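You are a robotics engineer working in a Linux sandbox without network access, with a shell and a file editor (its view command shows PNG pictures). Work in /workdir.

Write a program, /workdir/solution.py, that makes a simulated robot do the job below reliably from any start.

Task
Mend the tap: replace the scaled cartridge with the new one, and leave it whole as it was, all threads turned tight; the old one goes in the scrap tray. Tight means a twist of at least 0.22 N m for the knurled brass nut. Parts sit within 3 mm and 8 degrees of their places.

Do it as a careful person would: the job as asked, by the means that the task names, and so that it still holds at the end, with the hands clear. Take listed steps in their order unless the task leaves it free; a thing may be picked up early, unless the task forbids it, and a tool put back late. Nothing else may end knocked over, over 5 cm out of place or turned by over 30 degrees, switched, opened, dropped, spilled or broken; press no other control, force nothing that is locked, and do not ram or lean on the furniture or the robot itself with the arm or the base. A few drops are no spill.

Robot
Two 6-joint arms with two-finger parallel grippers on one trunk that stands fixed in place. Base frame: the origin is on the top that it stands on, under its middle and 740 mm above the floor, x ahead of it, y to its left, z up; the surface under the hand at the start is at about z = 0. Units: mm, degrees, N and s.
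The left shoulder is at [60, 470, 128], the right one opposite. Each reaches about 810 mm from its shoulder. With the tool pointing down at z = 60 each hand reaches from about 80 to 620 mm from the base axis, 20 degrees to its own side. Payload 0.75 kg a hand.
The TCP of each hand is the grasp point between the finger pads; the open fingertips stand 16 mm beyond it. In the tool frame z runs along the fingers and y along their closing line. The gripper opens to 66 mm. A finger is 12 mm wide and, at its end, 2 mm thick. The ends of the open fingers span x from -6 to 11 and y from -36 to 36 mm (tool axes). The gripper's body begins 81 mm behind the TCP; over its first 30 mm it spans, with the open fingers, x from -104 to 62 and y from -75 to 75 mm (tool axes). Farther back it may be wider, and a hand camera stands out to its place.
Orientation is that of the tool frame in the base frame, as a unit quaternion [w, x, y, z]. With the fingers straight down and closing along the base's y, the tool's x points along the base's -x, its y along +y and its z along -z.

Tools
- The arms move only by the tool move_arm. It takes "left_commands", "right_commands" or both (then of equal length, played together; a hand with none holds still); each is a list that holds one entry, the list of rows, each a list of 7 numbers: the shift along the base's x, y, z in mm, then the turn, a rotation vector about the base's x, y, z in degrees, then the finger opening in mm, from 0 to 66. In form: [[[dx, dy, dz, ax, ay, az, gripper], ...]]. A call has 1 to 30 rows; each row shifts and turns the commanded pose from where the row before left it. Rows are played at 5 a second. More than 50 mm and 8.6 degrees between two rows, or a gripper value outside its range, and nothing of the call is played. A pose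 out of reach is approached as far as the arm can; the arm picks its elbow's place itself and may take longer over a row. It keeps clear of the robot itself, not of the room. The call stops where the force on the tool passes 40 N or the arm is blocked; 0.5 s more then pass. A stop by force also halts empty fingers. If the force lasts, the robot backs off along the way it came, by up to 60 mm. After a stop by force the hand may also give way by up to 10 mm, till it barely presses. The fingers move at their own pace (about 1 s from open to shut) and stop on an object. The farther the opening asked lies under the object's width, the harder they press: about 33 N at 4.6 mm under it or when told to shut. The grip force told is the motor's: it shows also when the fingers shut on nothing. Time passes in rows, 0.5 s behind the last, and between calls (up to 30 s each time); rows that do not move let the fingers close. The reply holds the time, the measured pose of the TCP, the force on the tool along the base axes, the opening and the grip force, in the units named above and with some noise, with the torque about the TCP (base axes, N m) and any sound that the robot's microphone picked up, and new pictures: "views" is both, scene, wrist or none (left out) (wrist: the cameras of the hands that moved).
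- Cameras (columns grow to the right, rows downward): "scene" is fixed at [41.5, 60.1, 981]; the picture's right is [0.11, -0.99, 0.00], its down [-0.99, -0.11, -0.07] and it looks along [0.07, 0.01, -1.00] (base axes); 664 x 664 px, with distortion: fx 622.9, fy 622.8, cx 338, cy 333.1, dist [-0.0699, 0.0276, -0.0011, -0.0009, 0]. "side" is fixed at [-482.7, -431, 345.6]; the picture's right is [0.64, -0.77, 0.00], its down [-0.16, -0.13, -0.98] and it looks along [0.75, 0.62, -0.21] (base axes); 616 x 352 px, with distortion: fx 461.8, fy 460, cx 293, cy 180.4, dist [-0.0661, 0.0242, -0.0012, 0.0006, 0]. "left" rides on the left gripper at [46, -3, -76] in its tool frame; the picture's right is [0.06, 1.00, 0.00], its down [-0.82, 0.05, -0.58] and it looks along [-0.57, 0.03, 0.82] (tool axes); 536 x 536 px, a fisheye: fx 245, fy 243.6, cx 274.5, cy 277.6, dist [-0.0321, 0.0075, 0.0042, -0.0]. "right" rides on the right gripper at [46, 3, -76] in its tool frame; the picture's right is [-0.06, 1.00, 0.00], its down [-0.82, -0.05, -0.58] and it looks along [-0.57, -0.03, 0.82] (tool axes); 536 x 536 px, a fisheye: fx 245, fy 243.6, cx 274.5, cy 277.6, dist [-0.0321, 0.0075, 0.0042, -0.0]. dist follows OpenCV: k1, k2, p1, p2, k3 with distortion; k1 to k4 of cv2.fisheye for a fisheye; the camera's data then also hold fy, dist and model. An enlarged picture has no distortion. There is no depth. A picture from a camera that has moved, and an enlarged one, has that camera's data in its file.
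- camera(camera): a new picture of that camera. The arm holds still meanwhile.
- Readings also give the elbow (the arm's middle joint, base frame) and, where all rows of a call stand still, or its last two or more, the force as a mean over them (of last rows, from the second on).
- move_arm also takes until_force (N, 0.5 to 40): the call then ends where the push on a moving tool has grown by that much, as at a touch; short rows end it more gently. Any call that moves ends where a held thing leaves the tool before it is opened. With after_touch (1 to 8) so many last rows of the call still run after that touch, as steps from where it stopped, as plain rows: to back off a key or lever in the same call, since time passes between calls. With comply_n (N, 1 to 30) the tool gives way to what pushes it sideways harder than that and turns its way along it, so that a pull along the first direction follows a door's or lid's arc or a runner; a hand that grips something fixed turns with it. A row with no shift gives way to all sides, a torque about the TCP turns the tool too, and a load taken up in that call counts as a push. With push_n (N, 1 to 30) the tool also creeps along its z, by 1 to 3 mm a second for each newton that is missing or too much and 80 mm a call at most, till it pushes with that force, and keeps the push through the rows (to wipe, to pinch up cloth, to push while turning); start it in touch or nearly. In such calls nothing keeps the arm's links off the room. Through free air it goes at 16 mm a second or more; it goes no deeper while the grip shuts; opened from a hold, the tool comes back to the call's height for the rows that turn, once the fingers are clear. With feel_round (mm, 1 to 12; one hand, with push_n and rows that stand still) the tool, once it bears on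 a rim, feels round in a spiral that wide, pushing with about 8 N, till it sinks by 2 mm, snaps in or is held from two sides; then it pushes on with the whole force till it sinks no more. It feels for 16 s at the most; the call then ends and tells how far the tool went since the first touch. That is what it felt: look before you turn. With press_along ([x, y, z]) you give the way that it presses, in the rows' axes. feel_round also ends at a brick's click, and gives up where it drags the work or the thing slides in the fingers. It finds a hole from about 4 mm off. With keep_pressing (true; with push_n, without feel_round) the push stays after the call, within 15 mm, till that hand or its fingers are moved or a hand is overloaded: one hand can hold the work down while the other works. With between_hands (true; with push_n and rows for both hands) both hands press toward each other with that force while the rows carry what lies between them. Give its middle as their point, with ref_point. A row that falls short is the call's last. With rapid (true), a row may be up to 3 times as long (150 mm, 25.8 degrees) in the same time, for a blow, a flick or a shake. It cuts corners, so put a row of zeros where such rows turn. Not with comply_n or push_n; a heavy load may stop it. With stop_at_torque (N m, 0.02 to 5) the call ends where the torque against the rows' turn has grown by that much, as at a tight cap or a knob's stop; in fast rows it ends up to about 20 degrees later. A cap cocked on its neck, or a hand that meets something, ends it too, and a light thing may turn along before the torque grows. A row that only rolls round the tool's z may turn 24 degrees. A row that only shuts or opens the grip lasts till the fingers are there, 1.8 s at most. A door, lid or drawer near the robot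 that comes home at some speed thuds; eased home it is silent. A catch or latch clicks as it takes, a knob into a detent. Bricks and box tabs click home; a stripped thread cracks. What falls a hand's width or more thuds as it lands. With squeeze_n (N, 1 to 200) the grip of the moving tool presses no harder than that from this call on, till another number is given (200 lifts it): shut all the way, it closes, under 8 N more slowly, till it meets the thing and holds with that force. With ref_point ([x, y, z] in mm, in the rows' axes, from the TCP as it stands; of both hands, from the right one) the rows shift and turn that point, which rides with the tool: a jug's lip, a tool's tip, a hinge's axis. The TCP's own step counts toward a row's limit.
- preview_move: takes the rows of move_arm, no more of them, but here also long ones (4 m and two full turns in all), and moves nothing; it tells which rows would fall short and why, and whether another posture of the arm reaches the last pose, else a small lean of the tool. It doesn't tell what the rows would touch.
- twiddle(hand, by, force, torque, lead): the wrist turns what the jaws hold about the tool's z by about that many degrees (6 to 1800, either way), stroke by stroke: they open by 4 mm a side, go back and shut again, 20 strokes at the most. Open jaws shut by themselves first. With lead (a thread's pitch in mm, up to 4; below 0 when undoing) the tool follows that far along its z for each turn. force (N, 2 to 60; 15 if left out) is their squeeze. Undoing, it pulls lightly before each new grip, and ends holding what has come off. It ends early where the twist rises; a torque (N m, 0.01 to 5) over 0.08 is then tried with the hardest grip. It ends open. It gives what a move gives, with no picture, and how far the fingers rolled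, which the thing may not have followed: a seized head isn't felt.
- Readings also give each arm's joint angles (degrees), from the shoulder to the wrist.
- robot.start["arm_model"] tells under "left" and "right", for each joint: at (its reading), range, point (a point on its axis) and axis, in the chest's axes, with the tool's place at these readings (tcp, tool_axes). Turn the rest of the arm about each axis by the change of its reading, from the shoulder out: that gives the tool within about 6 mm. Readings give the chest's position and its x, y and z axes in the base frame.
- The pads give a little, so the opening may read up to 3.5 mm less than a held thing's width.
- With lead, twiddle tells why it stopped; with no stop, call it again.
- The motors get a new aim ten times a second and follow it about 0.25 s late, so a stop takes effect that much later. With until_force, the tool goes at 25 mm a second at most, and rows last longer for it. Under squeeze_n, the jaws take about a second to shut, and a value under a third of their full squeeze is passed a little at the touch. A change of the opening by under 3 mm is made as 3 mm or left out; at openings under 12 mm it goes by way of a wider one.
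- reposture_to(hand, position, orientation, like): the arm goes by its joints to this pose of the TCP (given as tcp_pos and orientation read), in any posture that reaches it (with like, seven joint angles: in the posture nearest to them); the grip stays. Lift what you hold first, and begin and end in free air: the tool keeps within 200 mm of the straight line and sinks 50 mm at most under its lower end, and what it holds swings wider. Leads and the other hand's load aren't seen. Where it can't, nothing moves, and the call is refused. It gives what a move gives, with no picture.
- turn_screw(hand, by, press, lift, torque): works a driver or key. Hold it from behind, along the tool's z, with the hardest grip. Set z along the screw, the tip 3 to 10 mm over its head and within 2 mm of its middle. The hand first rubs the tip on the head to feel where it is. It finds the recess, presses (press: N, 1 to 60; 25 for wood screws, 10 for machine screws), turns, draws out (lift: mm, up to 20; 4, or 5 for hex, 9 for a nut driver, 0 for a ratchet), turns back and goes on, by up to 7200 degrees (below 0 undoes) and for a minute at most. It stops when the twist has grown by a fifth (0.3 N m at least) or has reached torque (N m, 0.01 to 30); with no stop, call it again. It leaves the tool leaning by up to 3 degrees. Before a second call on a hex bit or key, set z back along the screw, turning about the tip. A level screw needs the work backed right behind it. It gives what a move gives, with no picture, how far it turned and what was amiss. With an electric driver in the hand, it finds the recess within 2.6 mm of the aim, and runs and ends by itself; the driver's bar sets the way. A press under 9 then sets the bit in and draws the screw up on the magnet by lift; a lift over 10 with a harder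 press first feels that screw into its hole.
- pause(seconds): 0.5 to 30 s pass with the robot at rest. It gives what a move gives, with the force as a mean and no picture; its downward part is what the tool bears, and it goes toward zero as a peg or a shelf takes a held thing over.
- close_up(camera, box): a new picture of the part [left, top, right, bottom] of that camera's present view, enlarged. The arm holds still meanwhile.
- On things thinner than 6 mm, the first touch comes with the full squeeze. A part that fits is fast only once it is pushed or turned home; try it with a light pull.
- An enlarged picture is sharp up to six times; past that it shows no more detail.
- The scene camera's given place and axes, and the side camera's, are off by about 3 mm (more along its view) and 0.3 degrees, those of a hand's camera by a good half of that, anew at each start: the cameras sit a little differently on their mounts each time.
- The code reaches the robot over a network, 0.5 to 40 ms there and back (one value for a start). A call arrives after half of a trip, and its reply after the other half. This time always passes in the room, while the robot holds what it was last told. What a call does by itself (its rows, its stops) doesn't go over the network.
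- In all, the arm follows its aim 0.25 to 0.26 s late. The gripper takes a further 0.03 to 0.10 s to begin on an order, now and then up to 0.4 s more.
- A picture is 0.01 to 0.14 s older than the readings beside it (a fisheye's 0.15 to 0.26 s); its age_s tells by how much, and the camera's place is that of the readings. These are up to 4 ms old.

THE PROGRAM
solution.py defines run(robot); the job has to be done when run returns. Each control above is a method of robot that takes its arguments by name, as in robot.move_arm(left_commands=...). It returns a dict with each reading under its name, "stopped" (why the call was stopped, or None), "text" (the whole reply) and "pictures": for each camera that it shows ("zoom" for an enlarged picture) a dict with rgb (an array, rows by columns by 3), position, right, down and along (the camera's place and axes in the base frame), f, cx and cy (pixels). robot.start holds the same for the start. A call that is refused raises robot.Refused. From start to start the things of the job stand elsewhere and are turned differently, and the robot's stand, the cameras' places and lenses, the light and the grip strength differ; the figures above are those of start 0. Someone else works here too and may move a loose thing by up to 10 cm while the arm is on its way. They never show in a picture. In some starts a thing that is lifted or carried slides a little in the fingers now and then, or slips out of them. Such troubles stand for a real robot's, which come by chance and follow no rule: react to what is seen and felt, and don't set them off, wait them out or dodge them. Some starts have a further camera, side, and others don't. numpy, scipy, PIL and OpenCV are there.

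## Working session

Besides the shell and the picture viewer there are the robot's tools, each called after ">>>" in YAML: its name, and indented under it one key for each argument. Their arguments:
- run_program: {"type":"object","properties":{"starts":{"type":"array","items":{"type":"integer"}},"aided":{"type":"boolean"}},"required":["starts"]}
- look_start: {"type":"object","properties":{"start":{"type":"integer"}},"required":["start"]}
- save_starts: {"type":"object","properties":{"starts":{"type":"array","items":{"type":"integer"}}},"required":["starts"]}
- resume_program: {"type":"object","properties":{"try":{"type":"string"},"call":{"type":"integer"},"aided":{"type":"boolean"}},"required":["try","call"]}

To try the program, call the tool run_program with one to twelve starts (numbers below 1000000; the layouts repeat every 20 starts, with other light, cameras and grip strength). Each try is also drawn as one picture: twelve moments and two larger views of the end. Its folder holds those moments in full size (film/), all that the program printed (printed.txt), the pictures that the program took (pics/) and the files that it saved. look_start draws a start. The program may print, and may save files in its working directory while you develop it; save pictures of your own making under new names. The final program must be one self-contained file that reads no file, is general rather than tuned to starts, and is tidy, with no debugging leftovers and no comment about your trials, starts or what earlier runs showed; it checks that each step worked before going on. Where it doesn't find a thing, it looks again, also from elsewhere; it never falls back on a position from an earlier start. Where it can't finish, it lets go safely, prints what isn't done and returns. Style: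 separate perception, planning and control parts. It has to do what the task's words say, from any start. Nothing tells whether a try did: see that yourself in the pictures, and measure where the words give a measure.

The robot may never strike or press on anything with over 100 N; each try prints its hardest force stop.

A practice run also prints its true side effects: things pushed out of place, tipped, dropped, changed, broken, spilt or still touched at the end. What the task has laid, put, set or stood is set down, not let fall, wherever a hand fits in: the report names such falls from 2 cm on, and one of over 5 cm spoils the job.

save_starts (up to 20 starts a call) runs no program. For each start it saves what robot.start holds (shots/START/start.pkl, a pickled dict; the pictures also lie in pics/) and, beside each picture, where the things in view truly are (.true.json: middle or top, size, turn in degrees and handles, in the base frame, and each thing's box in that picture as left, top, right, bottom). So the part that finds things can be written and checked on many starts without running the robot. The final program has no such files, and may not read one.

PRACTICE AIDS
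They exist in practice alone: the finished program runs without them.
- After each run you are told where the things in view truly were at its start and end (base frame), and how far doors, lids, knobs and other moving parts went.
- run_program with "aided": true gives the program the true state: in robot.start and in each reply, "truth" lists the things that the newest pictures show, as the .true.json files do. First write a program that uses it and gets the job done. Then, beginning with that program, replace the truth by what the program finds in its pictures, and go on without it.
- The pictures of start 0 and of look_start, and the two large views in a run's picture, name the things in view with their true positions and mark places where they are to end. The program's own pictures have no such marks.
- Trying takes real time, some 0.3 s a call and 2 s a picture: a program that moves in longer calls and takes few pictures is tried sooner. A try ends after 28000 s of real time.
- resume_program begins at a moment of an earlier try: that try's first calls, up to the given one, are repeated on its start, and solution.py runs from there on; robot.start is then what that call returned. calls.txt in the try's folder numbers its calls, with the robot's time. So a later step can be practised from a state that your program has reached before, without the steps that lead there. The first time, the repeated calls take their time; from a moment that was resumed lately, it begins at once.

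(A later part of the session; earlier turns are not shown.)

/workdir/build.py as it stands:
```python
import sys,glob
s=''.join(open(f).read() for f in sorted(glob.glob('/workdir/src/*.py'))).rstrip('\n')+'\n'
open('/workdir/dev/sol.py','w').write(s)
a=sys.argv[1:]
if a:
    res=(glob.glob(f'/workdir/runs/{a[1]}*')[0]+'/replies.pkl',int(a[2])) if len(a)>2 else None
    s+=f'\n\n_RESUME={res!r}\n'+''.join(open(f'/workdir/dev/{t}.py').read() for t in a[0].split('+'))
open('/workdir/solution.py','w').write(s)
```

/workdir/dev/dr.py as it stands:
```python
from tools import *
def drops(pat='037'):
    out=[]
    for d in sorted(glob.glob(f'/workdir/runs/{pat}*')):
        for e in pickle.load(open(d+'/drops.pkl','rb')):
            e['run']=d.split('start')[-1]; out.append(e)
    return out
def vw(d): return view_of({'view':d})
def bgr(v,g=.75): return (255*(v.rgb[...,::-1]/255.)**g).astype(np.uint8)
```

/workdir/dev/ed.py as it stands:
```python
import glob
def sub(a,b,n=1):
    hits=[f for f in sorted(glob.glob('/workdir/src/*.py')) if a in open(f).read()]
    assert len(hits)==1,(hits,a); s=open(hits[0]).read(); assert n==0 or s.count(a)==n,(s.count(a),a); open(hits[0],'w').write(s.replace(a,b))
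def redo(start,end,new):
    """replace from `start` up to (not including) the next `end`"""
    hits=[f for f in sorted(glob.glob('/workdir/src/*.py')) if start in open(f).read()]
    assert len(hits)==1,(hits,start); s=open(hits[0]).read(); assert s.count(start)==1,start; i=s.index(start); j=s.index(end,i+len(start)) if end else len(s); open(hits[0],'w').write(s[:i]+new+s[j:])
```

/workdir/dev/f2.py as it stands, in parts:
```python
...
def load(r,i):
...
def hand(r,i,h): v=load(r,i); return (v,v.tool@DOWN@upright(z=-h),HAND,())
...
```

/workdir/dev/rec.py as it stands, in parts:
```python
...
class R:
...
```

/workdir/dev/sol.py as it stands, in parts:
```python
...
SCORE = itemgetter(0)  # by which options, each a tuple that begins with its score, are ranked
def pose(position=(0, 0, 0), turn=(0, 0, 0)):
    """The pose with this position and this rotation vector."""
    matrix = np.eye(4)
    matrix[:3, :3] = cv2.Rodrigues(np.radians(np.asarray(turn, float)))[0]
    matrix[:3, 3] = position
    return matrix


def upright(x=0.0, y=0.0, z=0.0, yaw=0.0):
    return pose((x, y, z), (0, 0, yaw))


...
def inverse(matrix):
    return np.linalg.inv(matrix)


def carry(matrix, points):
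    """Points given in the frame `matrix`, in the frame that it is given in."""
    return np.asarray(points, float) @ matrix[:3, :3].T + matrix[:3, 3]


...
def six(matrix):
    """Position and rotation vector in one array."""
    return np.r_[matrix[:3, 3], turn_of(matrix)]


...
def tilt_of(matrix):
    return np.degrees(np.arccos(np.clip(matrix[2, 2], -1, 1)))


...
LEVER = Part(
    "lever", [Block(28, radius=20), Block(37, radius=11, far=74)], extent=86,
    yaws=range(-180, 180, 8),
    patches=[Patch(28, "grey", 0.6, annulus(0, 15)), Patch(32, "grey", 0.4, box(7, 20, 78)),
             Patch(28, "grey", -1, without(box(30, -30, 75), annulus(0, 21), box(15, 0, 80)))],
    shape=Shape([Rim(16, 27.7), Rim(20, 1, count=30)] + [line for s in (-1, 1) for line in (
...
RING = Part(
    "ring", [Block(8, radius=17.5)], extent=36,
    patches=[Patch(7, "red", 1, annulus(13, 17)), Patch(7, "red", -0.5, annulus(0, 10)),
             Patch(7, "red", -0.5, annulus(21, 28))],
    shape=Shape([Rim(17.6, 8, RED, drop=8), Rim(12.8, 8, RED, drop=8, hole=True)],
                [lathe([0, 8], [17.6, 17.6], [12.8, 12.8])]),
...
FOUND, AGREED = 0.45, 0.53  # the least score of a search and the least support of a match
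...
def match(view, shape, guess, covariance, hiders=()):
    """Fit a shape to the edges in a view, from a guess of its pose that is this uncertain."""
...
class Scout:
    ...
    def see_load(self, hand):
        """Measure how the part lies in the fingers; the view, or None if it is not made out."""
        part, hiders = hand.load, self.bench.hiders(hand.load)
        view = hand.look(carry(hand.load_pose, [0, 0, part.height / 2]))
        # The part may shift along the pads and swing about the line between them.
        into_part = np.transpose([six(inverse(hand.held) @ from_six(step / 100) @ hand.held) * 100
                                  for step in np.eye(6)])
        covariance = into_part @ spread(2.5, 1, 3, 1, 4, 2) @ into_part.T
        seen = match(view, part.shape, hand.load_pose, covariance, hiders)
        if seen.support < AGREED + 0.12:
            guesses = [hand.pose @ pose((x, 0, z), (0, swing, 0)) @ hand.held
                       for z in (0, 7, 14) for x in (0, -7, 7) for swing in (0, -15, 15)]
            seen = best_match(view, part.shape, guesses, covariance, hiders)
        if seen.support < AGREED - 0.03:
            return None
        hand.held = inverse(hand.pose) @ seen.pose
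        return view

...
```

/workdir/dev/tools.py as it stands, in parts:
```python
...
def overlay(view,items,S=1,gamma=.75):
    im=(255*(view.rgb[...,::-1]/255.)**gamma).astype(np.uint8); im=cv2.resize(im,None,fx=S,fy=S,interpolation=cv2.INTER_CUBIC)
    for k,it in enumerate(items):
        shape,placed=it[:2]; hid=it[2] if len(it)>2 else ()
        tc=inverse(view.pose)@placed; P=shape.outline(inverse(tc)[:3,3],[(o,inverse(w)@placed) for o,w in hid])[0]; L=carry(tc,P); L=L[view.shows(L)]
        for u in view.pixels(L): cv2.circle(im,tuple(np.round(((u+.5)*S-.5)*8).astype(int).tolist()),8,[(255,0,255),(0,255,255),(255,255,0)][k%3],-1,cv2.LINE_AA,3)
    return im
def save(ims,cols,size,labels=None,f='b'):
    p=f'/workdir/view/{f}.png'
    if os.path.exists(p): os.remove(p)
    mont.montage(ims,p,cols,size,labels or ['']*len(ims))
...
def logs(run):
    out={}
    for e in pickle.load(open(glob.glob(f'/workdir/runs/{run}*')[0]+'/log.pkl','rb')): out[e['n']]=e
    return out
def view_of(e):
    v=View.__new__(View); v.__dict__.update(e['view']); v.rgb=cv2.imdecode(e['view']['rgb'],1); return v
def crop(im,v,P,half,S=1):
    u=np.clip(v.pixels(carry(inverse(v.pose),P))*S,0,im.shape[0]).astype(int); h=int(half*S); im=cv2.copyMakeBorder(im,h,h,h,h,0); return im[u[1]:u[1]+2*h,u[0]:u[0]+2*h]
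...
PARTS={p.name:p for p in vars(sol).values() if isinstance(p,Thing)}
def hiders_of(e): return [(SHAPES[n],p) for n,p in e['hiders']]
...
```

```bash
cd /workdir/dev; cat > a.py <<'E'
from dr import *
out=[]
for run in sorted(glob.glob('/workdir/runs/0[67]*_start*')):
    t=open(run+'/log.txt').read() if os.path.exists(run+'/log.txt') else ''
    if 'has shifted' not in t or 'forced' in t: continue
    L=logs(run.split('/')[-1]); groups={}
    for n,e in sorted(L.items()):
        if e['kind']=='match' and e['by']=='see_load': groups[n]=[e]; cur=n; key=e['view']['rgb'].tobytes()
        elif e['kind']=='match' and groups and e['view']['rgb'].tobytes()==key: groups[cur].append(e)
    last={}
    for n,g in groups.items():
        name=g[0]['name']; part=PARTS[name]; b=max(g,key=lambda e:e['support'])
        cam=g[0]['view']['pose']
        if len(g)>1 or np.abs(six(inverse(g[0]['guess'])@b['pose'])).max()>6:
            G=pose([0,0,part.grip]); d=six(inverse(g[0]['guess']@G)@b['pose']@G)
            print(run[-12:],n,name,len(g),f"first {g[0]['support']:.2f} best {b['support']:.2f} hits {sum(e['support']>b['support']-.06 for e in g)}",d,f"tilt {tilt_of(b['pose']):.0f}")
            out.append((run[-12:],n,g[0],b))
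pickle.dump(out,open('/tmp/slid.pkl','wb'))
E
python a.py
```

```text
060_start166 80 new cartridge 2 first 0.76 best 0.87 hits 1 [   0.16    3.67 -103.14    0.69   -0.58   -0.01] tilt 0
060_start166 85 ring 2 first 0.75 best 0.89 hits 1 [   1.35   -0.35 -149.72   -0.17    0.21   -0.39] tilt 0
060_start166 90 nut 8 first 0.18 best 0.81 hits 1 [  1.76  -0.33 -12.48   0.17   0.25  -0.  ] tilt 1
060_start166 104 nut 2 first 0.83 best 0.92 hits 1 [   0.28    0.73 -151.02   -0.39    0.22   70.08] tilt 0
060_start166 109 dome cover 2 first 0.84 best 0.84 hits 1 [-0.19  1.12  1.22 -0.08 -0.17 -0.  ] tilt 0
060_start166 114 lever 2 first 0.81 best 0.81 hits 2 [ 0.01  0.64  0.71 -0.4  -0.09 -0.95] tilt 1
061_start182 87 new cartridge 2 first 0.81 best 0.85 hits 2 [   0.71    0.96 -102.01   -0.39   -1.07    0.32] tilt 0
061_start182 92 ring 2 first 0.71 best 0.88 hits 1 [   1.07   -0.25 -148.08   -0.09   -0.15   -0.12] tilt 0
061_start182 97 nut 2 first 0.80 best 0.89 hits 1 [  -1.52    0.03 -149.98   -0.06   -0.51  163.41] tilt 0
061_start182 102 dome cover 2 first 0.82 best 0.82 hits 1 [-0.82  1.11 -0.74 -0.65 -0.2   0.  ] tilt 1
061_start182 107 lever 28 first 0.40 best 0.50 hits 4 [-0.81 -4.06 -9.29  6.37 -2.11  3.22] tilt 7
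061_start182 136 lever 28 first 0.14 best 0.64 hits 2 [  0.05   2.42 -17.24 -20.45   0.04   1.01] tilt 21
061_start182 168 lever 2 first 0.81 best 0.81 hits 2 [-0.12  1.22  1.84  0.49 -0.06  1.42] tilt 1
070_start219 75 new cartridge 2 first 0.78 best 0.90 hits 1 [  -1.11   -1.12 -102.46   -0.45    0.17    0.3 ] tilt 0
070_start219 80 ring 2 first 0.70 best 0.90 hits 1 [  -1.39   -0.36 -148.95   -0.25    0.33   -0.13] tilt 0
070_start219 85 nut 2 first 0.82 best 0.89 hits 1 [   2.55   -0.52 -155.82   -1.09   -0.41  157.36] tilt 0
070_start219 90 dome cover 2 first 0.80 best 0.80 hits 1 [-1.18  0.37 -0.16 -0.44 -0.11 -0.  ] tilt 0
070_start219 95 lever 28 first 0.47 best 0.48 hits 9 [-1.25  1.09  2.43 -8.44 -1.4  -4.02] tilt 8
070_start219 124 lever 28 first 0.31 best 0.70 hits 2 [ -0.47   2.55  -8.9  -22.39   0.53   4.59] tilt 22
070_start219 156 lever 2 first 0.80 best 0.80 hits 1 [-0.81  1.45  1.45  0.3  -0.32  1.17] tilt 1
070_start220 48 ring 28 first 0.61 best 0.61 hits 15 [ 0.14  0.23 -1.57 -2.7  -0.91  0.  ] tilt 3
070_start220 106 new cartridge 1 first 0.75 best 0.75 hits 1 [ 0.77 -3.02 -9.9   0.39 -0.04  0.42] tilt 1
070_start220 121 new cartridge 2 first 0.73 best 0.82 hits 1 [  0.63   1.83 -95.48   0.91  -0.32   0.19] tilt 1
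070_start220 126 ring 2 first 0.66 best 0.85 hits 1 [   1.5     1.7  -149.27    0.08    0.15    0.12] tilt 0
070_start220 131 nut 28 first 0.27 best 0.78 hits 10 [ -0.63  -0.24 -11.72  -0.04  -1.06   0.  ] tilt 1
070_start220 165 nut 2 first 0.76 best 0.86 hits 1 [   3.65    0.23 -148.08   -0.06    0.07  -22.79] tilt 0
070_start220 170 dome cover 2 first 0.73 best 0.73 hits 1 [ 0.48 -0.77  0.56 -0.27 -0.19 -0.  ] tilt 0
070_start220 175 lever 28 first 0.55 best 0.67 hits 6 [  0.42   1.11  -4.51 -15.06   0.07   1.23] tilt 15
070_start220 209 lever 2 first 0.75 best 0.75 hits 1 [ 0.47 -0.23 -0.   -0.07 -0.26  0.71] tilt 0
072_start228 76 new cartridge 1 first 0.77 best 0.77 hits 1 [  0.54   0.06 -12.59   0.02  -0.47  -0.45] tilt 1
072_start228 91 new cartridge 2 first 0.78 best 0.85 hits 1 [  0.27   0.29 -96.15   0.14  -0.15   0.21] tilt 0
072_start228 96 ring 29 first 0.64 best 0.84 hits 1 [   0.25   -0.63 -152.2    -0.14   -0.39  -20.65] tilt 0
072_start228 128 nut 2 first 0.81 best 0.84 hits 2 [  -1.5     0.99 -148.9     0.07   -0.44  169.39] tilt 0
072_start228 133 dome cover 2 first 0.77 best 0.77 hits 1 [ 0.4   0.73 -0.03 -0.75 -0.48  0.  ] tilt 0
072_start228 138 lever 2 first 0.72 best 0.75 hits 2 [   5.04   -2.44 -148.39   -0.34   -0.42    0.07] tilt 0
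072_start231 95 new cartridge 2 first 0.80 best 0.88 hits 1 [  -0.89    6.59 -105.72    0.58   -1.49   -0.28] tilt 0
072_start231 100 ring 2 first 0.72 best 0.87 hits 1 [  -0.92   -0.11 -149.46    0.08    0.05   -0.29] tilt 0
072_start231 105 nut 2 first 0.83 best 0.90 hits 1 [  -0.54   -1.97 -152.59   -0.47   -0.07  165.39] tilt 0
072_start231 110 dome cover 2 first 0.85 best 0.85 hits 1 [ 0.33 -1.75  1.55 -0.12 -0.24 -0.  ] tilt 0
072_start231 115 lever 28 first 0.43 best 0.52 hits 1 [ -0.83   7.52   5.72 -14.94  -1.57  -4.45] tilt 15
072_start231 144 lever 20 first 0.52 best 0.82 hits 1 [ -0.04  -0.24 -19.71  -7.97  -0.69   0.82] tilt 24
073_start231 95 new cartridge 2 first 0.80 best 0.88 hits 1 [  -0.89    6.59 -105.72    0.58   -1.49   -0.28] tilt 0
073_start231 100 ring 2 first 0.72 best 0.87 hits 1 [  -0.92   -0.11 -149.46    0.08    0.05   -0.29] tilt 0
073_start231 105 nut 2 first 0.83 best 0.90 hits 1 [  -0.54   -1.97 -152.59   -0.47   -0.07  165.39] tilt 0
073_start231 110 dome cover 2 first 0.85 best 0.85 hits 1 [ 0.33 -1.75  1.55 -0.12 -0.24 -0.  ] tilt 0
073_start231 115 lever 28 first 0.45 best 0.53 hits 2 [ -0.29  11.08 -17.62  23.31  -0.78  -1.23] tilt 24
073_start231 144 lever 28 first 0.43 best 0.57 hits 3 [ -0.23  -2.94   4.53 -24.45   1.83   4.65] tilt 2
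073_start231 176 lever 2 first 0.74 best 0.75 hits 2 [   0.68    1.04 -150.75   -0.27   -0.23   -0.22] tilt 0
```

```bash
cd /workdir/dev; cat > a.py <<'E'
from dr import *
import time
S=pickle.load(open('/tmp/slid.pkl','rb'))
G=pose([0,0,18])
for run,n,e,b in S:
    if e['name']!='lever' or e['support']>.6 or (n==144) or (run,n)==('061_start182',136) and 0: continue
    v=view_of(e); h=hiders_of(e)
    for name,grid in (('old',product((0,7,14),(0,-7,7),(0,-15,15))),('new',product((0,6,12),(0,-6,6),(0,-12,12,-24,24))),('new2',product((0,5,10,15),(0,),range(-30,31,6)))):
        t=time.time(); R=[]
        for z,x,s in grid:
            m=match(v,LEVER.shape,e['guess']@G@pose((0,x,-z),(s,0,0))@inverse(G),e['cov'],h); R.append((m.support,m.pose))
        R.sort(key=SCORE,reverse=True)
        print(run,n,name,len(R),f'{time.time()-t:.1f}s',np.round([r[0] for r in R[:6]],2),six(inverse(e['guess']@G)@R[0][1]@G))
E
python a.py
```

```text
061_start182 107 old 27 1.3s [0.5  0.48 0.45 0.44 0.42 0.41] [-0.81 -4.06 -9.29  6.37 -2.11  3.22]
061_start182 107 new 45 2.0s [0.48 0.48 0.44 0.44 0.44 0.43] [ -0.95   6.92   3.28 -26.32  -0.36  -1.69]
061_start182 107 new2 44 2.0s [0.45 0.44 0.42 0.42 0.41 0.41] [-0.78 -0.62 -6.17 -2.53 -0.52  3.09]
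061_start182 136 old 27 1.0s [0.64 0.59 0.55 0.44 0.42 0.4 ] [  0.05   2.42 -17.24 -20.45   0.04   1.01]
061_start182 136 new 45 1.3s [0.66 0.65 0.65 0.57 0.45 0.44] [  0.04   1.65 -17.04 -26.78   0.05   0.29]
061_start182 136 new2 44 1.3s [0.66 0.65 0.63 0.61 0.56 0.54] [  0.05   2.06 -17.16 -23.36  -0.46  -1.28]
070_start219 95 old 27 0.8s [0.48 0.47 0.47 0.45 0.45 0.45] [-1.25  1.09  2.43 -8.44 -1.4  -4.02]
070_start219 95 new 45 1.4s [0.49 0.48 0.48 0.47 0.47 0.47] [-1.29  1.06  2.39 -7.65 -0.86 -3.9 ]
070_start219 95 new2 44 1.1s [0.49 0.48 0.47 0.47 0.47 0.47] [-1.29  1.06  2.39 -7.65 -0.86 -3.9 ]
070_start219 124 old 27 0.6s [0.7  0.67 0.64 0.56 0.55 0.47] [ -0.47   2.55  -8.9  -22.39   0.53   4.59]
070_start219 124 new 45 1.2s [0.84 0.77 0.72 0.67 0.66 0.63] [ -0.54   1.8   -8.7  -28.82   1.42   5.92]
070_start219 124 new2 44 1.1s [0.84 0.76 0.76 0.76 0.72 0.71] [ -0.53   1.8   -8.69 -28.83   1.42   5.92]
070_start220 175 old 27 0.7s [0.67 0.66 0.65 0.65 0.65 0.62] [  0.42   1.11  -4.51 -15.06   0.07   1.23]
070_start220 175 new 45 1.1s [0.66 0.66 0.66 0.65 0.65 0.65] [  0.37   0.03  -5.26 -19.48   0.3    0.33]
070_start220 175 new2 44 1.0s [0.66 0.66 0.66 0.66 0.66 0.65] [  0.37   1.2   -4.42 -14.85   0.43   1.13]
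072_start231 115 old 27 0.7s [0.52 0.44 0.43 0.42 0.42 0.42] [ -0.83   7.52   5.72 -14.94  -1.57  -4.45]
072_start231 115 new 45 1.1s [0.53 0.46 0.45 0.44 0.43 0.43] [ -0.88   7.49   5.68 -15.19  -1.65  -4.63]
072_start231 115 new2 44 1.1s [0.48 0.46 0.45 0.44 0.44 0.43] [ -1.03   5.02   5.08 -32.98  -0.53  -1.78]
073_start231 115 old 27 0.7s [0.53 0.48 0.46 0.45 0.45 0.44] [ -0.29  11.08 -17.62  23.31  -0.78  -1.23]
073_start231 115 new 45 1.1s [0.48 0.47 0.45 0.45 0.45 0.44] [-0.32 -4.55 -7.43  6.65 -0.87 -2.75]
073_start231 115 new2 44 1.5s [0.48 0.47 0.46 0.45 0.45 0.45] [-0.36 -4.48 -7.35  6.58 -0.75 -2.74]
```

```bash
cd /workdir/dev; cat > a.py <<'E'
import glob,re,os
for run in sorted(glob.glob('/workdir/runs/0[4-7]*_start*')):
    if not os.path.exists(run+'/log.txt'): continue
    t=open(run+'/log.txt').read()
    if 'forced' in t: continue
    G=[]
    for l in t.splitlines():
        m=re.match(r'\s+#(\d+) t(\d+) match (.+?) s(\d\.\d+) (.*)',l)
        if m:
            k=(m[2],m[3])
            if G and G[-1][0]==k: G[-1][1].append((float(m[4]),m[5]))
            else: G.append((k,[(float(m[4]),m[5])],m[1]))
    for k,g,n in G:
        if len(g)>=20 and max(g)[0]<.66: print(os.path.basename(run),n,k[1],len(g),g[0][0],max(g)[0],g[0][1][:40],'|',max(g)[1][:40])
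E
python a.py
```

```text
041_start25 74 ring 28 0.51 0.56 [265.1 103.8 150.3] y-20.4 t4.3 d[ 0.1   | [265.  104.1 150.3] y-20.4 t2.5 d[  2.5 
041_start25 113 dome cover 28 0.63 0.63 [264.6  99.5  66.9] y-0.5 t1.6 d[-0.   0 | [264.6  99.5  66.9] y-0.5 t1.6 d[-0.1  0
041_start28 74 ring 28 0.62 0.63 [272.9  98.1 149. ] y0.2 t3.7 d[ 0.8 -0. | [273.   98.1 149. ] y0.2 t3.9 d[-1.9  4.
041_start31 33 ring 28 0.64 0.64 [161.8 236.   30.1] y40.1 t6.1 d[ 1.1 -1 | [161.8 236.   30.1] y40.1 t6.1 d[ 1.1 -1
041_start33 33 ring 28 0.63 0.65 [302.5 395.7  27.4] y39.9 t4.7 d[-0.  -0 | [302.4 395.8  27.5] y39.9 t4.3 d[  3.   
041_start9 74 ring 28 0.64 0.65 [269.2  97.3 147.6] y-0.3 t3.5 d[ 1.1 -0 | [269.3  97.2 147.4] y-0.3 t3.9 d[ 0.2  1
046_start75 94 ring 28 0.59 0.59 [219.   48.2 151.1] y-0.2 t1.7 d[ 0.8 -1 | [219.   48.2 151.1] y-0.2 t1.7 d[ 0.8 -1
046_start77 33 ring 28 0.57 0.59 [340.8  99.7  20.7] y29.4 t4.6 d[-0.1 -1 | [340.8  99.8  20.9] y29.3 t4.2 d[ -0.3  
050_start103 74 ring 28 0.61 0.61 [220.1 103.6 151.1] y-20.1 t4.0 d[-1.    | [220.1 103.6 151.1] y-20.1 t4.0 d[-1.   
050_start95 68 ring 28 0.62 0.62 [222.2  50.5 148.7] y-0.2 t1.8 d[ 1.4 -0 | [222.3  50.5 148.5] y-0.2 t1.9 d[-1.   5
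050_start97 33 ring 28 0.58 0.59 [303.  338.9  25.7] y49.6 t5.2 d[ 0.7 -2 | [303.  338.9  25.6] y49.6 t5.2 d[ 1.9 -9
050_start97 101 ring 28 0.61 0.62 [115.5  97.1 152.6] y0.3 t4.9 d[ 0.9 -2. | [115.5  97.  152.4] y0.3 t5.2 d[ 1.2 -4.
050_start98 33 ring 28 0.61 0.61 [382.  224.9  27.4] y30.0 t5.2 d[ 1.1 -0 | [382.1 224.9  27.3] y30.0 t5.4 d[-0.1  2
050_start98 101 ring 28 0.64 0.65 [218.1  50.1 155.1] y-0.1 t4.1 d[ 0.8 -0 | [218.1  50.1 155.1] y-0.1 t4.1 d[ 0.8 -0
052_start107 33 ring 28 0.59 0.59 [322.5 298.5  29.6] y39.8 t6.1 d[ 0.9 -1 | [322.6 298.4  29.5] y39.8 t6.4 d[-0.3  1
052_start107 92 ring 28 0.58 0.58 [219.8   5.3 147.1] y-0.5 t4.1 d[ 0.6 -0 | [219.9   5.1 146.7] y-0.5 t4.6 d[ 0.   0
052_start108 74 ring 28 0.62 0.64 [270.   94.9 153.9] y0.0 t4.9 d[ 0.3 -0. | [269.9  95.  154. ] y0.0 t4.7 d[  2.8  -
052_start110 74 ring 28 0.63 0.64 [165.4  96.4 150.3] y0.0 t4.3 d[ 1.1 -1. | [165.4  96.3 150.1] y0.1 t4.6 d[-2.3  8.
052_start115 70 ring 28 0.58 0.59 [219.6  45.2 151.8] y-0.1 t2.6 d[ 0.5 -2 | [219.6  45.2 151.8] y-0.1 t2.5 d[-1.9  4
053_start105 37 ring 28 0.0 0.0 [199.4 258.3  28.7] y50.0 t1.0 d[ 0. -0. | [211.6 256.   15.6] y49.2 t15.9 d[0. 0. 
053_start105 72 scaled cartridge 28 0.0 0.0 [240.2 -39.2  23.6] y-10.0 t0.2 d[ 0. -0 | [245.1 -11.6  26.4] y-10.0 t15.1 d[-0. -
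053_start28 20 dome cover 28 0.0 0.0 [281.9 320.6  29.5] y30.4 t0.8 d[-0. -0. | [297.6 311.7  17.2] y29.5 t15.8 d[ 0. -0
053_start28 62 ring 28 0.64 0.64 [322.7 417.5  26. ] y39.7 t5.6 d[ 1.  -0 | [322.7 417.5  26. ] y39.7 t5.6 d[ 1.  -0
053_start28 152 ring 28 0.59 0.6 [269.5  98.3 148.4] y0.2 t3.4 d[ 0.8 -0. | [269.6  98.2 148.1] y0.2 t3.8 d[ 0.   1.
053_start28 184 nut 28 0.0 0.0 [270.5  97.9 148.9] y-160.4 t0.1 d[-0. - | [282.7 104.8 149.8] y-160.0 t14.9 d[-0. 
053_start31 35 ring 28 0.62 0.63 [160.2 236.8  25.5] y39.9 t5.4 d[ 0.8 -0 | [160.3 236.7  25.2] y40.0 t5.8 d[-0.9  9
053_start33 114 nut 28 0.0 0.0 [320.  299.9  25.7] y-169.7 t0.7 d[-0. - | [330.8 308.9  19.7] y-168.8 t15.3 d[-0. 
053_start34 31 nut 28 0.0 0.0 [244.  257.   30.4] y125.3 t1.3 d[ 0. -0 | [256.3 249.9  17.7] y126.2 t16.2 d[-0. -
053_start34 97 ring 28 0.0 0.0 [273.1  -1.6 148.1] y-0.1 t0.0 d[ 0.  0. | [277.3 -13.1 148.8] y-0.8 t15.0 d[ 0.  0
054_start116 114 lever 28 0.48 0.5 [268.6  49.1 149.8] y-4.3 t4.0 d[ 0.  -1 | [268.5  48.3 147.7] y-4.0 t1.0 d[-0.1  4
054_start119 33 ring 28 0.6 0.6 [260.6 299.5  26.5] y29.5 t5.3 d[-0.1 -0 | [260.7 299.5  26.4] y29.5 t5.3 d[-2.5  6
054_start122 84 ring 28 0.59 0.59 [268.7  53.3 148.6] y9.8 t3.9 d[ 1.2 -1. | [268.7  53.3 148.6] y9.8 t3.9 d[ 1.2 -1.
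054_start125 74 ring 28 0.61 0.61 [273.1 102.9 149.7] y0.2 t3.4 d[-0.6 -0. | [273.2 102.8 149.4] y0.2 t3.9 d[-1.5  1.
055_start129 74 ring 28 0.65 0.65 [277.3  99.1 149.6] y-0.3 t3.8 d[ 0.6 -1 | [277.4  99.  149.4] y-0.3 t4.2 d[-4.4  7
055_start134 97 ring 28 0.55 0.55 [ 82.2 159.9  31.4] y-19.7 t15.0 d[ 0.4  | [ 82.2 159.9  31.5] y-19.7 t15.0 d[ 2.6 
055_start135 74 ring 28 0.57 0.58 [216.6  50.3 151.7] y-0.3 t2.3 d[ 0.3  0 | [216.6  50.4 151.8] y-0.3 t2.0 d[  2.   
055_start137 33 ring 28 0.61 0.62 [297.5 337.5  25.7] y50.1 t5.0 d[-0.1  0 | [297.5 337.5  25.6] y50.1 t5.3 d[-0.7  3
055_start137 101 ring 28 0.63 0.63 [119.7  97.  150.4] y0.4 t4.7 d[ 0.2 -1. | [119.7  97.  150.4] y0.4 t4.7 d[ 0.2 -1.
055_start139 33 ring 28 0.61 0.62 [359.2 119.8  22. ] y19.9 t4.5 d[ 0.   0 | [359.2 119.8  22. ] y20.0 t4.7 d[ 0.5 -1
056_start146 33 ring 28 0.64 0.64 [ 39.  217.1  26.3] y30.0 t5.0 d[-0.  -1 | [ 39.1 216.9  26. ] y30.1 t5.1 d[ 1.2 -8
056_start146 101 ring 28 0.62 0.62 [124.5  97.8 152.6] y-0.4 t4.2 d[-0.  -1 | [124.6  97.7 152.3] y-0.4 t4.2 d[ 1.3 -8
056_start150 74 ring 28 0.57 0.57 [166.1 100.  149.9] y-0.1 t3.5 d[-0.4  1 | [166.1 100.1 150. ] y-0.1 t3.3 d[  1.3  
057_start141 50 ring 28 0.63 0.63 [240.9 256.7  32.6] y29.8 t6.2 d[ 0.1 -1 | [241.  256.6  32.4] y29.8 t6.6 d[-1.3  7
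057_start141 102 ring 28 0.62 0.63 [121.8   2.6 149.3] y0.0 t4.2 d[ 0.  -0. | [121.9   2.5 149.1] y0.0 t4.6 d[-0.2  0.
057_start154 76 ring 28 0.62 0.62 [268.3  -5.1 155.6] y-119.7 t4.5 d[ 1.   | [268.4  -5.2 155.4] y-119.6 t4.8 d[-5.2 
057_start155 84 ring 28 0.59 0.59 [211.1  44.7 148.9] y-0.0 t2.4 d[ 1.  -0 | [211.1  44.7 148.9] y-0.0 t2.4 d[ 1.  -0
057_start159 38 ring 28 0.54 0.59 [259.1 301.2  27.4] y29.7 t5.1 d[-0.3  0 | [259.1 301.4  27.3] y29.6 t4.2 d[  4.  -
057_start159 108 ring 28 0.57 0.58 [218.3  98.6 148.1] y0.2 t3.3 d[-0.1  0. | [218.3  98.5 147.9] y0.2 t3.8 d[-1.3  3.
057_start159 138 ring 28 0.63 0.63 [218.5  95.  153.5] y0.3 t2.4 d[ 0.4 -0. | [218.6  95.  153.4] y0.3 t2.3 d[-2.1  6.
057_start160 46 ring 28 0.64 0.64 [302.6 380.5  27.8] y59.8 t4.3 d[-0.5  0 | [302.7 380.5  27.7] y59.8 t4.5 d[-1.4  5
057_start181 39 ring 28 0.61 0.63 [261.6 255.7  30.9] y39.5 t6.6 d[-0.4 -0 | [261.6 255.6  30.8] y39.5 t6.4 d[  0.2  
057_start181 102 ring 28 0.62 0.64 [120.6  -0.1 148.2] y9.9 t3.7 d[-0.5  0. | [120.7  -0.3 147.8] y10.0 t4.1 d[-0.5 -3
058_start155 92 ring 28 0.6 0.61 [210.1  45.9 146.5] y0.0 t1.7 d[ 1.2 -0. | [210.2  45.8 146.3] y0.0 t2.0 d[-0.5  3.
059_start155 84 ring 28 0.59 0.59 [211.1  44.7 148.9] y-0.0 t2.4 d[ 1.  -0 | [211.1  44.7 148.9] y-0.0 t2.4 d[ 1.  -0
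060_start162 38 ring 28 0.57 0.59 [260.7 259.2  30.3] y19.8 t6.4 d[-0.7  0 | [260.8 259.2  29.8] y19.9 t4.7 d[  5.6 -
060_start162 118 ring 28 0.54 0.54 [266.6  49.1 149.8] y10.6 t5.4 d[ 0.  -0 | [266.7  48.8 149.4] y10.6 t6.0 d[-0.5  0
060_start165 81 ring 28 0.62 0.62 [272.3 102.6 151. ] y0.0 t4.5 d[ 1.6 -1. | [272.4 102.5 150.9] y0.0 t4.8 d[ 0.1  1.
060_start171 39 ring 28 0.59 0.59 [320.4 101.   24.6] y30.2 t4.5 d[-0.2 -0 | [320.6 100.8  24.2] y30.2 t4.9 d[ 0.4 -3
060_start172 39 ring 28 0.53 0.54 [320.8  99.4  23.5] y9.5 t6.1 d[-0.4 -0. | [320.8  99.3  23.4] y9.6 t6.4 d[-2.2  4.
060_start172 113 ring 28 0.53 0.53 [172.3  98.  154.7] y89.8 t4.9 d[-0.4  0 | [172.4  97.9 154.5] y89.7 t5.3 d[ 2.7  1
061_start175 81 ring 28 0.61 0.62 [222.7  51.1 149.9] y0.6 t1.3 d[ 0.5 -0. | [222.7  51.  149.8] y0.6 t1.6 d[-0.5  2.
061_start177 38 ring 28 0.65 0.65 [340.2  99.8  20.3] y29.9 t3.8 d[ 0.5 -0 | [340.2  99.8  20.3] y29.9 t3.9 d[ 1.8 -7
061_start178 38 ring 28 0.6 0.6 [403.5 199.9  32.7] y20.2 t6.1 d[ 1.2 -2 | [403.6 199.8  32.5] y20.2 t6.5 d[-1.5  5
061_start178 108 ring 28 0.55 0.6 [217.7  54.6 151.8] y0.8 t4.2 d[ 0.1  0. | [217.6  54.7 151.6] y0.9 t2.4 d[  2.7  -
061_start179 38 ring 28 0.65 0.65 [261.9 299.9  26.3] y29.8 t4.2 d[ 0.6  0 | [261.9 299.9  26.3] y29.8 t4.3 d[ 2.9 -6
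061_start180 74 ring 28 0.64 0.64 [120.1  46.2 154.4] y0.0 t3.7 d[ 0.3 -0. | [120.2  46.1 154.2] y0.1 t4.0 d[-1.1  6.
061_start182 107 lever 28 0.4 0.5 [259.5  48.  143.9] y-1.2 t2.1 d[-0.7 -1 | [259.9  47.2 140.8] y2.3 t6.6 d[-0.2  5.
061_start182 136 lever 28 0.14 0.64 [166.1 161.4  29.3] y-8.3 t1.1 d[-2.   0 | [167.8 156.4  11.2] y-8.6 t20.8 d[ 0.1  
061_start183 26 dome cover 28 0.65 0.65 [301.8 280.5  30.8] y29.6 t0.7 d[ 1.2 -0 | [301.8 280.5  30.8] y29.6 t0.7 d[-1.2  6
061_start183 66 ring 28 0.59 0.61 [325.2 399.9  25.1] y49.9 t5.0 d[ 1.1 -1 | [325.3 400.   24.9] y49.7 t4.3 d[  3.1  
061_start183 136 ring 28 0.54 0.54 [209.5  98.5 150.1] y-0.9 t4.7 d[ 1.3 -0 | [209.6  98.5 150.1] y-0.9 t4.7 d[-2.2  5
065_start192 38 ring 28 0.6 0.61 [321.3  99.1  22.8] y9.9 t5.4 d[-0.2 -0. | [321.3  99.1  22.9] y9.9 t5.4 d[ 2.2 -6.
065_start192 117 ring 28 0.59 0.59 [173.7  94.7 154.8] y0.3 t5.7 d[ 0.7 -1. | [173.8  94.6 154.5] y0.3 t6.1 d[-0.4 -0.
065_start199 39 ring 28 0.58 0.58 [261.  299.   26.2] y29.9 t5.1 d[ 1.  -0 | [261.1 299.   26.1] y29.9 t5.1 d[-1.4  5
066_start204 95 ring 28 0.2 0.3 [301.1 155.3  37.7] y-89.6 t2.3 d[ 1.1 - | [298.1 153.9  35.8] y-89.8 t9.8 d[ 1.4 -
066_start204 132 ring 28 0.59 0.6 [221.8  46.6 152. ] y-1.2 t3.2 d[-0.6 -0 | [221.8  46.7 152.1] y-1.1 t2.9 d[ -3.   
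066_start208 39 ring 28 0.62 0.63 [321.5 419.7  27.3] y40.0 t4.3 d[ 0.1 -0 | [321.7 419.7  27.1] y40.0 t4.7 d[-0.9  1
066_start208 109 ring 28 0.63 0.63 [273.7  97.9 148.9] y-0.6 t3.7 d[ 0.8 -1 | [273.7  97.9 148.9] y-0.6 t3.7 d[ 0.8 -1
066_start213 82 ring 28 0.54 0.54 [268.3  93.  151. ] y-0.6 t4.4 d[-0.9  0 | [268.4  92.9 150.8] y-0.6 t4.8 d[-2.8  4
066_start214 39 ring 28 0.62 0.62 [380.9 100.7  26.8] y19.9 t4.8 d[-0.2 -0 | [381.  100.7  26.7] y20.0 t5.0 d[-2.   5
066_start215 82 ring 28 0.51 0.52 [219.9  45.5 152.2] y-0.3 t2.0 d[ 0.3 -0 | [219.9  45.5 152.2] y-0.5 t1.8 d[  2.   
069_start8 38 ring 28 0.65 0.65 [362.8 218.2  27.2] y-100.2 t4.1 d[-0.   | [362.8 218.2  27.2] y-100.2 t4.1 d[-0.  
070_start217 38 ring 28 0.57 0.6 [339.8 100.   22. ] y29.7 t4.6 d[ 0.   0 | [339.8 100.1  21.9] y29.6 t4.0 d[  1.   
070_start217 108 ring 28 0.63 0.64 [115.6  98.4 157. ] y-0.8 t5.4 d[-0.2  1 | [115.6  98.4 157. ] y-0.9 t5.2 d[  0.4  
070_start219 95 lever 28 0.47 0.48 [215.   93.6 149. ] y-3.3 t3.6 d[-0.8 -2 | [215.   94.  152.6] y-4.6 t7.6 d[-0.9  2
070_start220 48 ring 28 0.61 0.61 [341.2 359.6  26.9] y59.9 t3.1 d[ 0.5 -0 | [341.3 359.6  26.8] y59.9 t3.2 d[ 0.5 -0
070_start224 97 ring 28 0.6 0.61 [225.2  49.7 151.9] y-110.8 t3.3 d[-1.   | [225.2  49.7 151.9] y-110.9 t3.1 d[-0.7 
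072_start228 96 ring 28 0.64 0.64 [271.2  95.6 153.2] y19.5 t3.0 d[ 0.9 -0 | [271.2  95.6 153.2] y19.5 t3.0 d[-4.5 -4
072_start231 115 lever 28 0.43 0.52 [167.   48.3 148.1] y-3.2 t3.3 d[-0.4  1 | [166.9  49.5 156. ] y-5.7 t14.6 d[-0.5 -
072_start232 37 ring 28 0.63 0.64 [318.3  98.4  22.2] y9.8 t5.4 d[ 0.3 -0. | [318.3  98.4  22.2] y9.8 t5.6 d[-1.7  4.
072_start232 111 ring 28 0.59 0.61 [174.9 100.4 153.6] y0.9 t4.7 d[ 0.1  0. | [174.9 100.3 153.5] y0.9 t5.0 d[-1.2  3.
072_start235 85 ring 28 0.64 0.64 [217.5  47.5 152.1] y-0.3 t3.2 d[-0.3 -0 | [217.6  47.5 152. ] y-0.3 t3.4 d[-0.3 -0
072_start237 39 ring 28 0.62 0.63 [340.3  98.6  21.3] y29.6 t4.6 d[ 0.5  0 | [340.3  98.6  21.3] y29.6 t4.6 d[ 1.8 -6
072_start238 39 ring 28 0.63 0.64 [403.4 196.8  29.7] y20.0 t5.3 d[ 0.1 -1 | [403.5 196.8  29.7] y20.0 t5.5 d[-1.6  3
072_start239 39 ring 28 0.57 0.58 [301.4 281.   26. ] y29.4 t5.5 d[ 0.6 -0 | [301.3 281.   26.1] y29.2 t5.0 d[  2.4  
072_start239 109 ring 28 0.59 0.6 [226.7 100.4 151.6] y1.6 t4.7 d[ 0.7 -0. | [226.8 100.3 151.4] y1.6 t5.1 d[-0.3  2.
073_start231 115 lever 28 0.45 0.53 [168.9  43.7 145.2] y-4.0 t0.8 d[-0.3 -1 | [169.4  63.3 133.7] y-1.9 t23.7 d[ 0.   
073_start231 144 lever 28 0.43 0.57 [ 61.5 164.8  33.6] y-7.7 t1.7 d[ -0.2   | [ 60.8 162.8  32.9] y-6.4 t2.2 d[-0.4 -0
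```

```bash
cd /workdir/dev; cat > e.py <<'E'
from ed import *
sub('''                       for z in (0, 7, 14) for x in (0, -7, 7) for swing in (0, -15, 15)]''','''                       for x, z, swing in product((0, -7, 7), (0, 6, 12), (0, -12, 12, -24, 24))]''')
sub('''        if seen.support < AGREED - 0.03:
            return None
        hand.held''','''        if seen.support < AGREED + (-0.08 if part is RING else 0.06):  # a held ring is in shadow
            return None
        hand.held''')
E
python e.py; cd ..; python build.py dbg; cd dev; cat > a.py <<'E'
from dr import *
G=pose([0,0,20])
for run,n in [('072_start239',39),('072_start239',109),('072_start232',111),('070_start217',38),('066_start215',82),('066_start213',82),('060_start172',39),('060_start172',113),('061_start183',136)]:
    e=logs(run)[n]; v=view_of(e); h=hiders_of(e); R=[]
    for ax in (0,90):
      T=G@upright(yaw=ax)
      for x,z,s in product((0,-7,7),(0,6,12),(0,-12,12,-24,24)):
        m=match(v,RING.shape,e['guess']@T@pose((0,x,-z),(s,0,0))@inverse(T),e['cov'],h); R.append((m.support,m.pose))
    R.sort(key=SCORE,reverse=True); far=[r for r in R if np.linalg.norm(r[1][:3,3]-e['pose'][:3,3])>2.5]
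    print(run,n,round(e['support'],2),round(R[0][0],2),six(inverse(e['pose'])@R[0][1]),'far best',far and round(far[0][0],2))
    ims=globals().setdefault('ims',[]); ims.append(crop(overlay(v,[(RING.shape,e['pose'],h)],2),v,carry(e['pose'],[0,0,4]),110,2))
save(ims,5,300)
E
python a.py
```

```text
072_start239 39 0.57 0.6 [ 0.17  0.09 -0.29  1.37 -1.45 -0.51] far best 0.41
072_start239 109 0.59 0.6 [ 0.04 -0.04 -0.12  0.   -0.21 -0.01] far best 0.41
072_start232 111 0.59 0.6 [-0.01  0.02  0.06 -0.03  0.17  0.02] far best 0.44
070_start217 38 0.57 0.61 [ 0.11  0.08 -0.09  0.89 -1.04 -0.27] far best 0.43
066_start215 82 0.51 0.52 [ 0.01 -0.09 -0.21 -0.19  0.05  0.  ] far best 0.38
066_start213 82 0.54 0.54 [-0.07 -0.54 -1.07 -2.04  1.9   0.23] far best 0.38
060_start172 39 0.53 0.56 [ 0.28  0.22 -0.05  1.72 -1.94 -0.69] far best 0.45
060_start172 113 0.53 0.55 [ 0.13 -0.22 -0.29 -1.55 -1.55 -0.53] far best 0.39
061_start183 136 0.54 0.56 [ 0.13  0.29  0.04  2.5  -1.55 -0.63] far best 0.41
```

View /workdir/view/b.png

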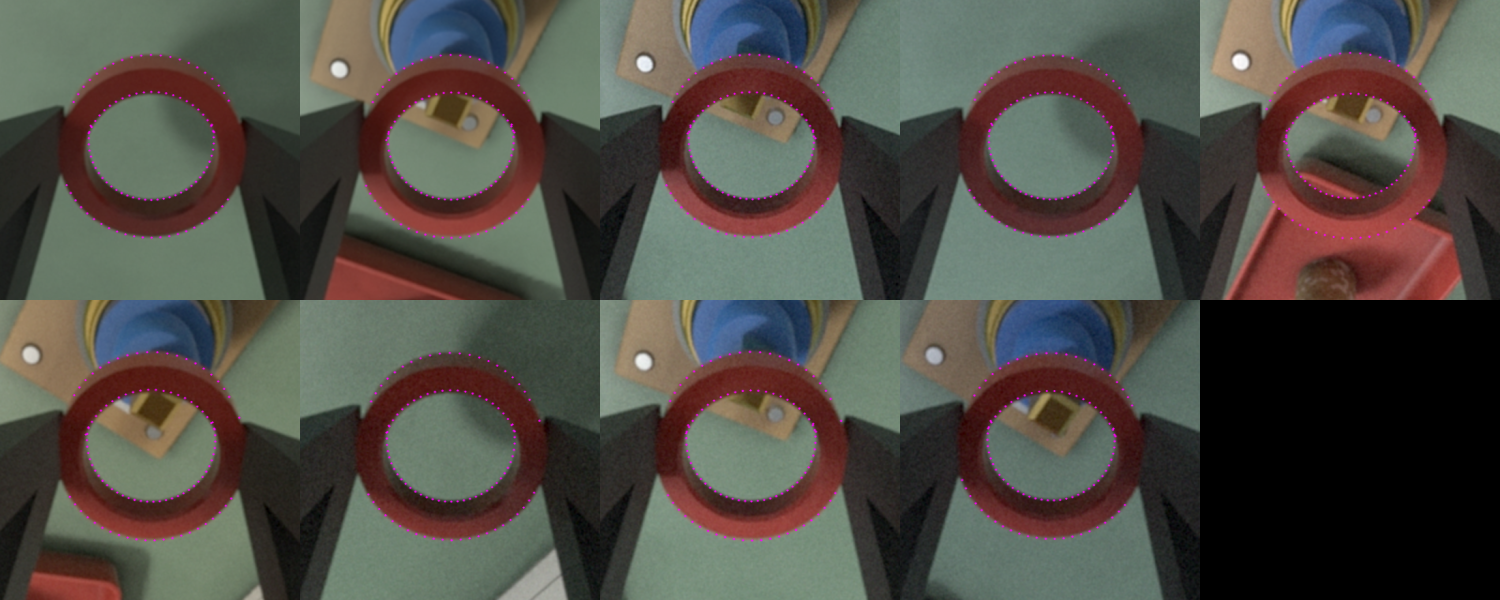

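```bash
cd /workdir; sed -i 's/# a held ring is in shadow/# the ring has dull edges/' src/g1_scout.py; awk 'length>100' src/*.py; cp -r src src_v59; python build.py dbg
```

```text
(no output)
```

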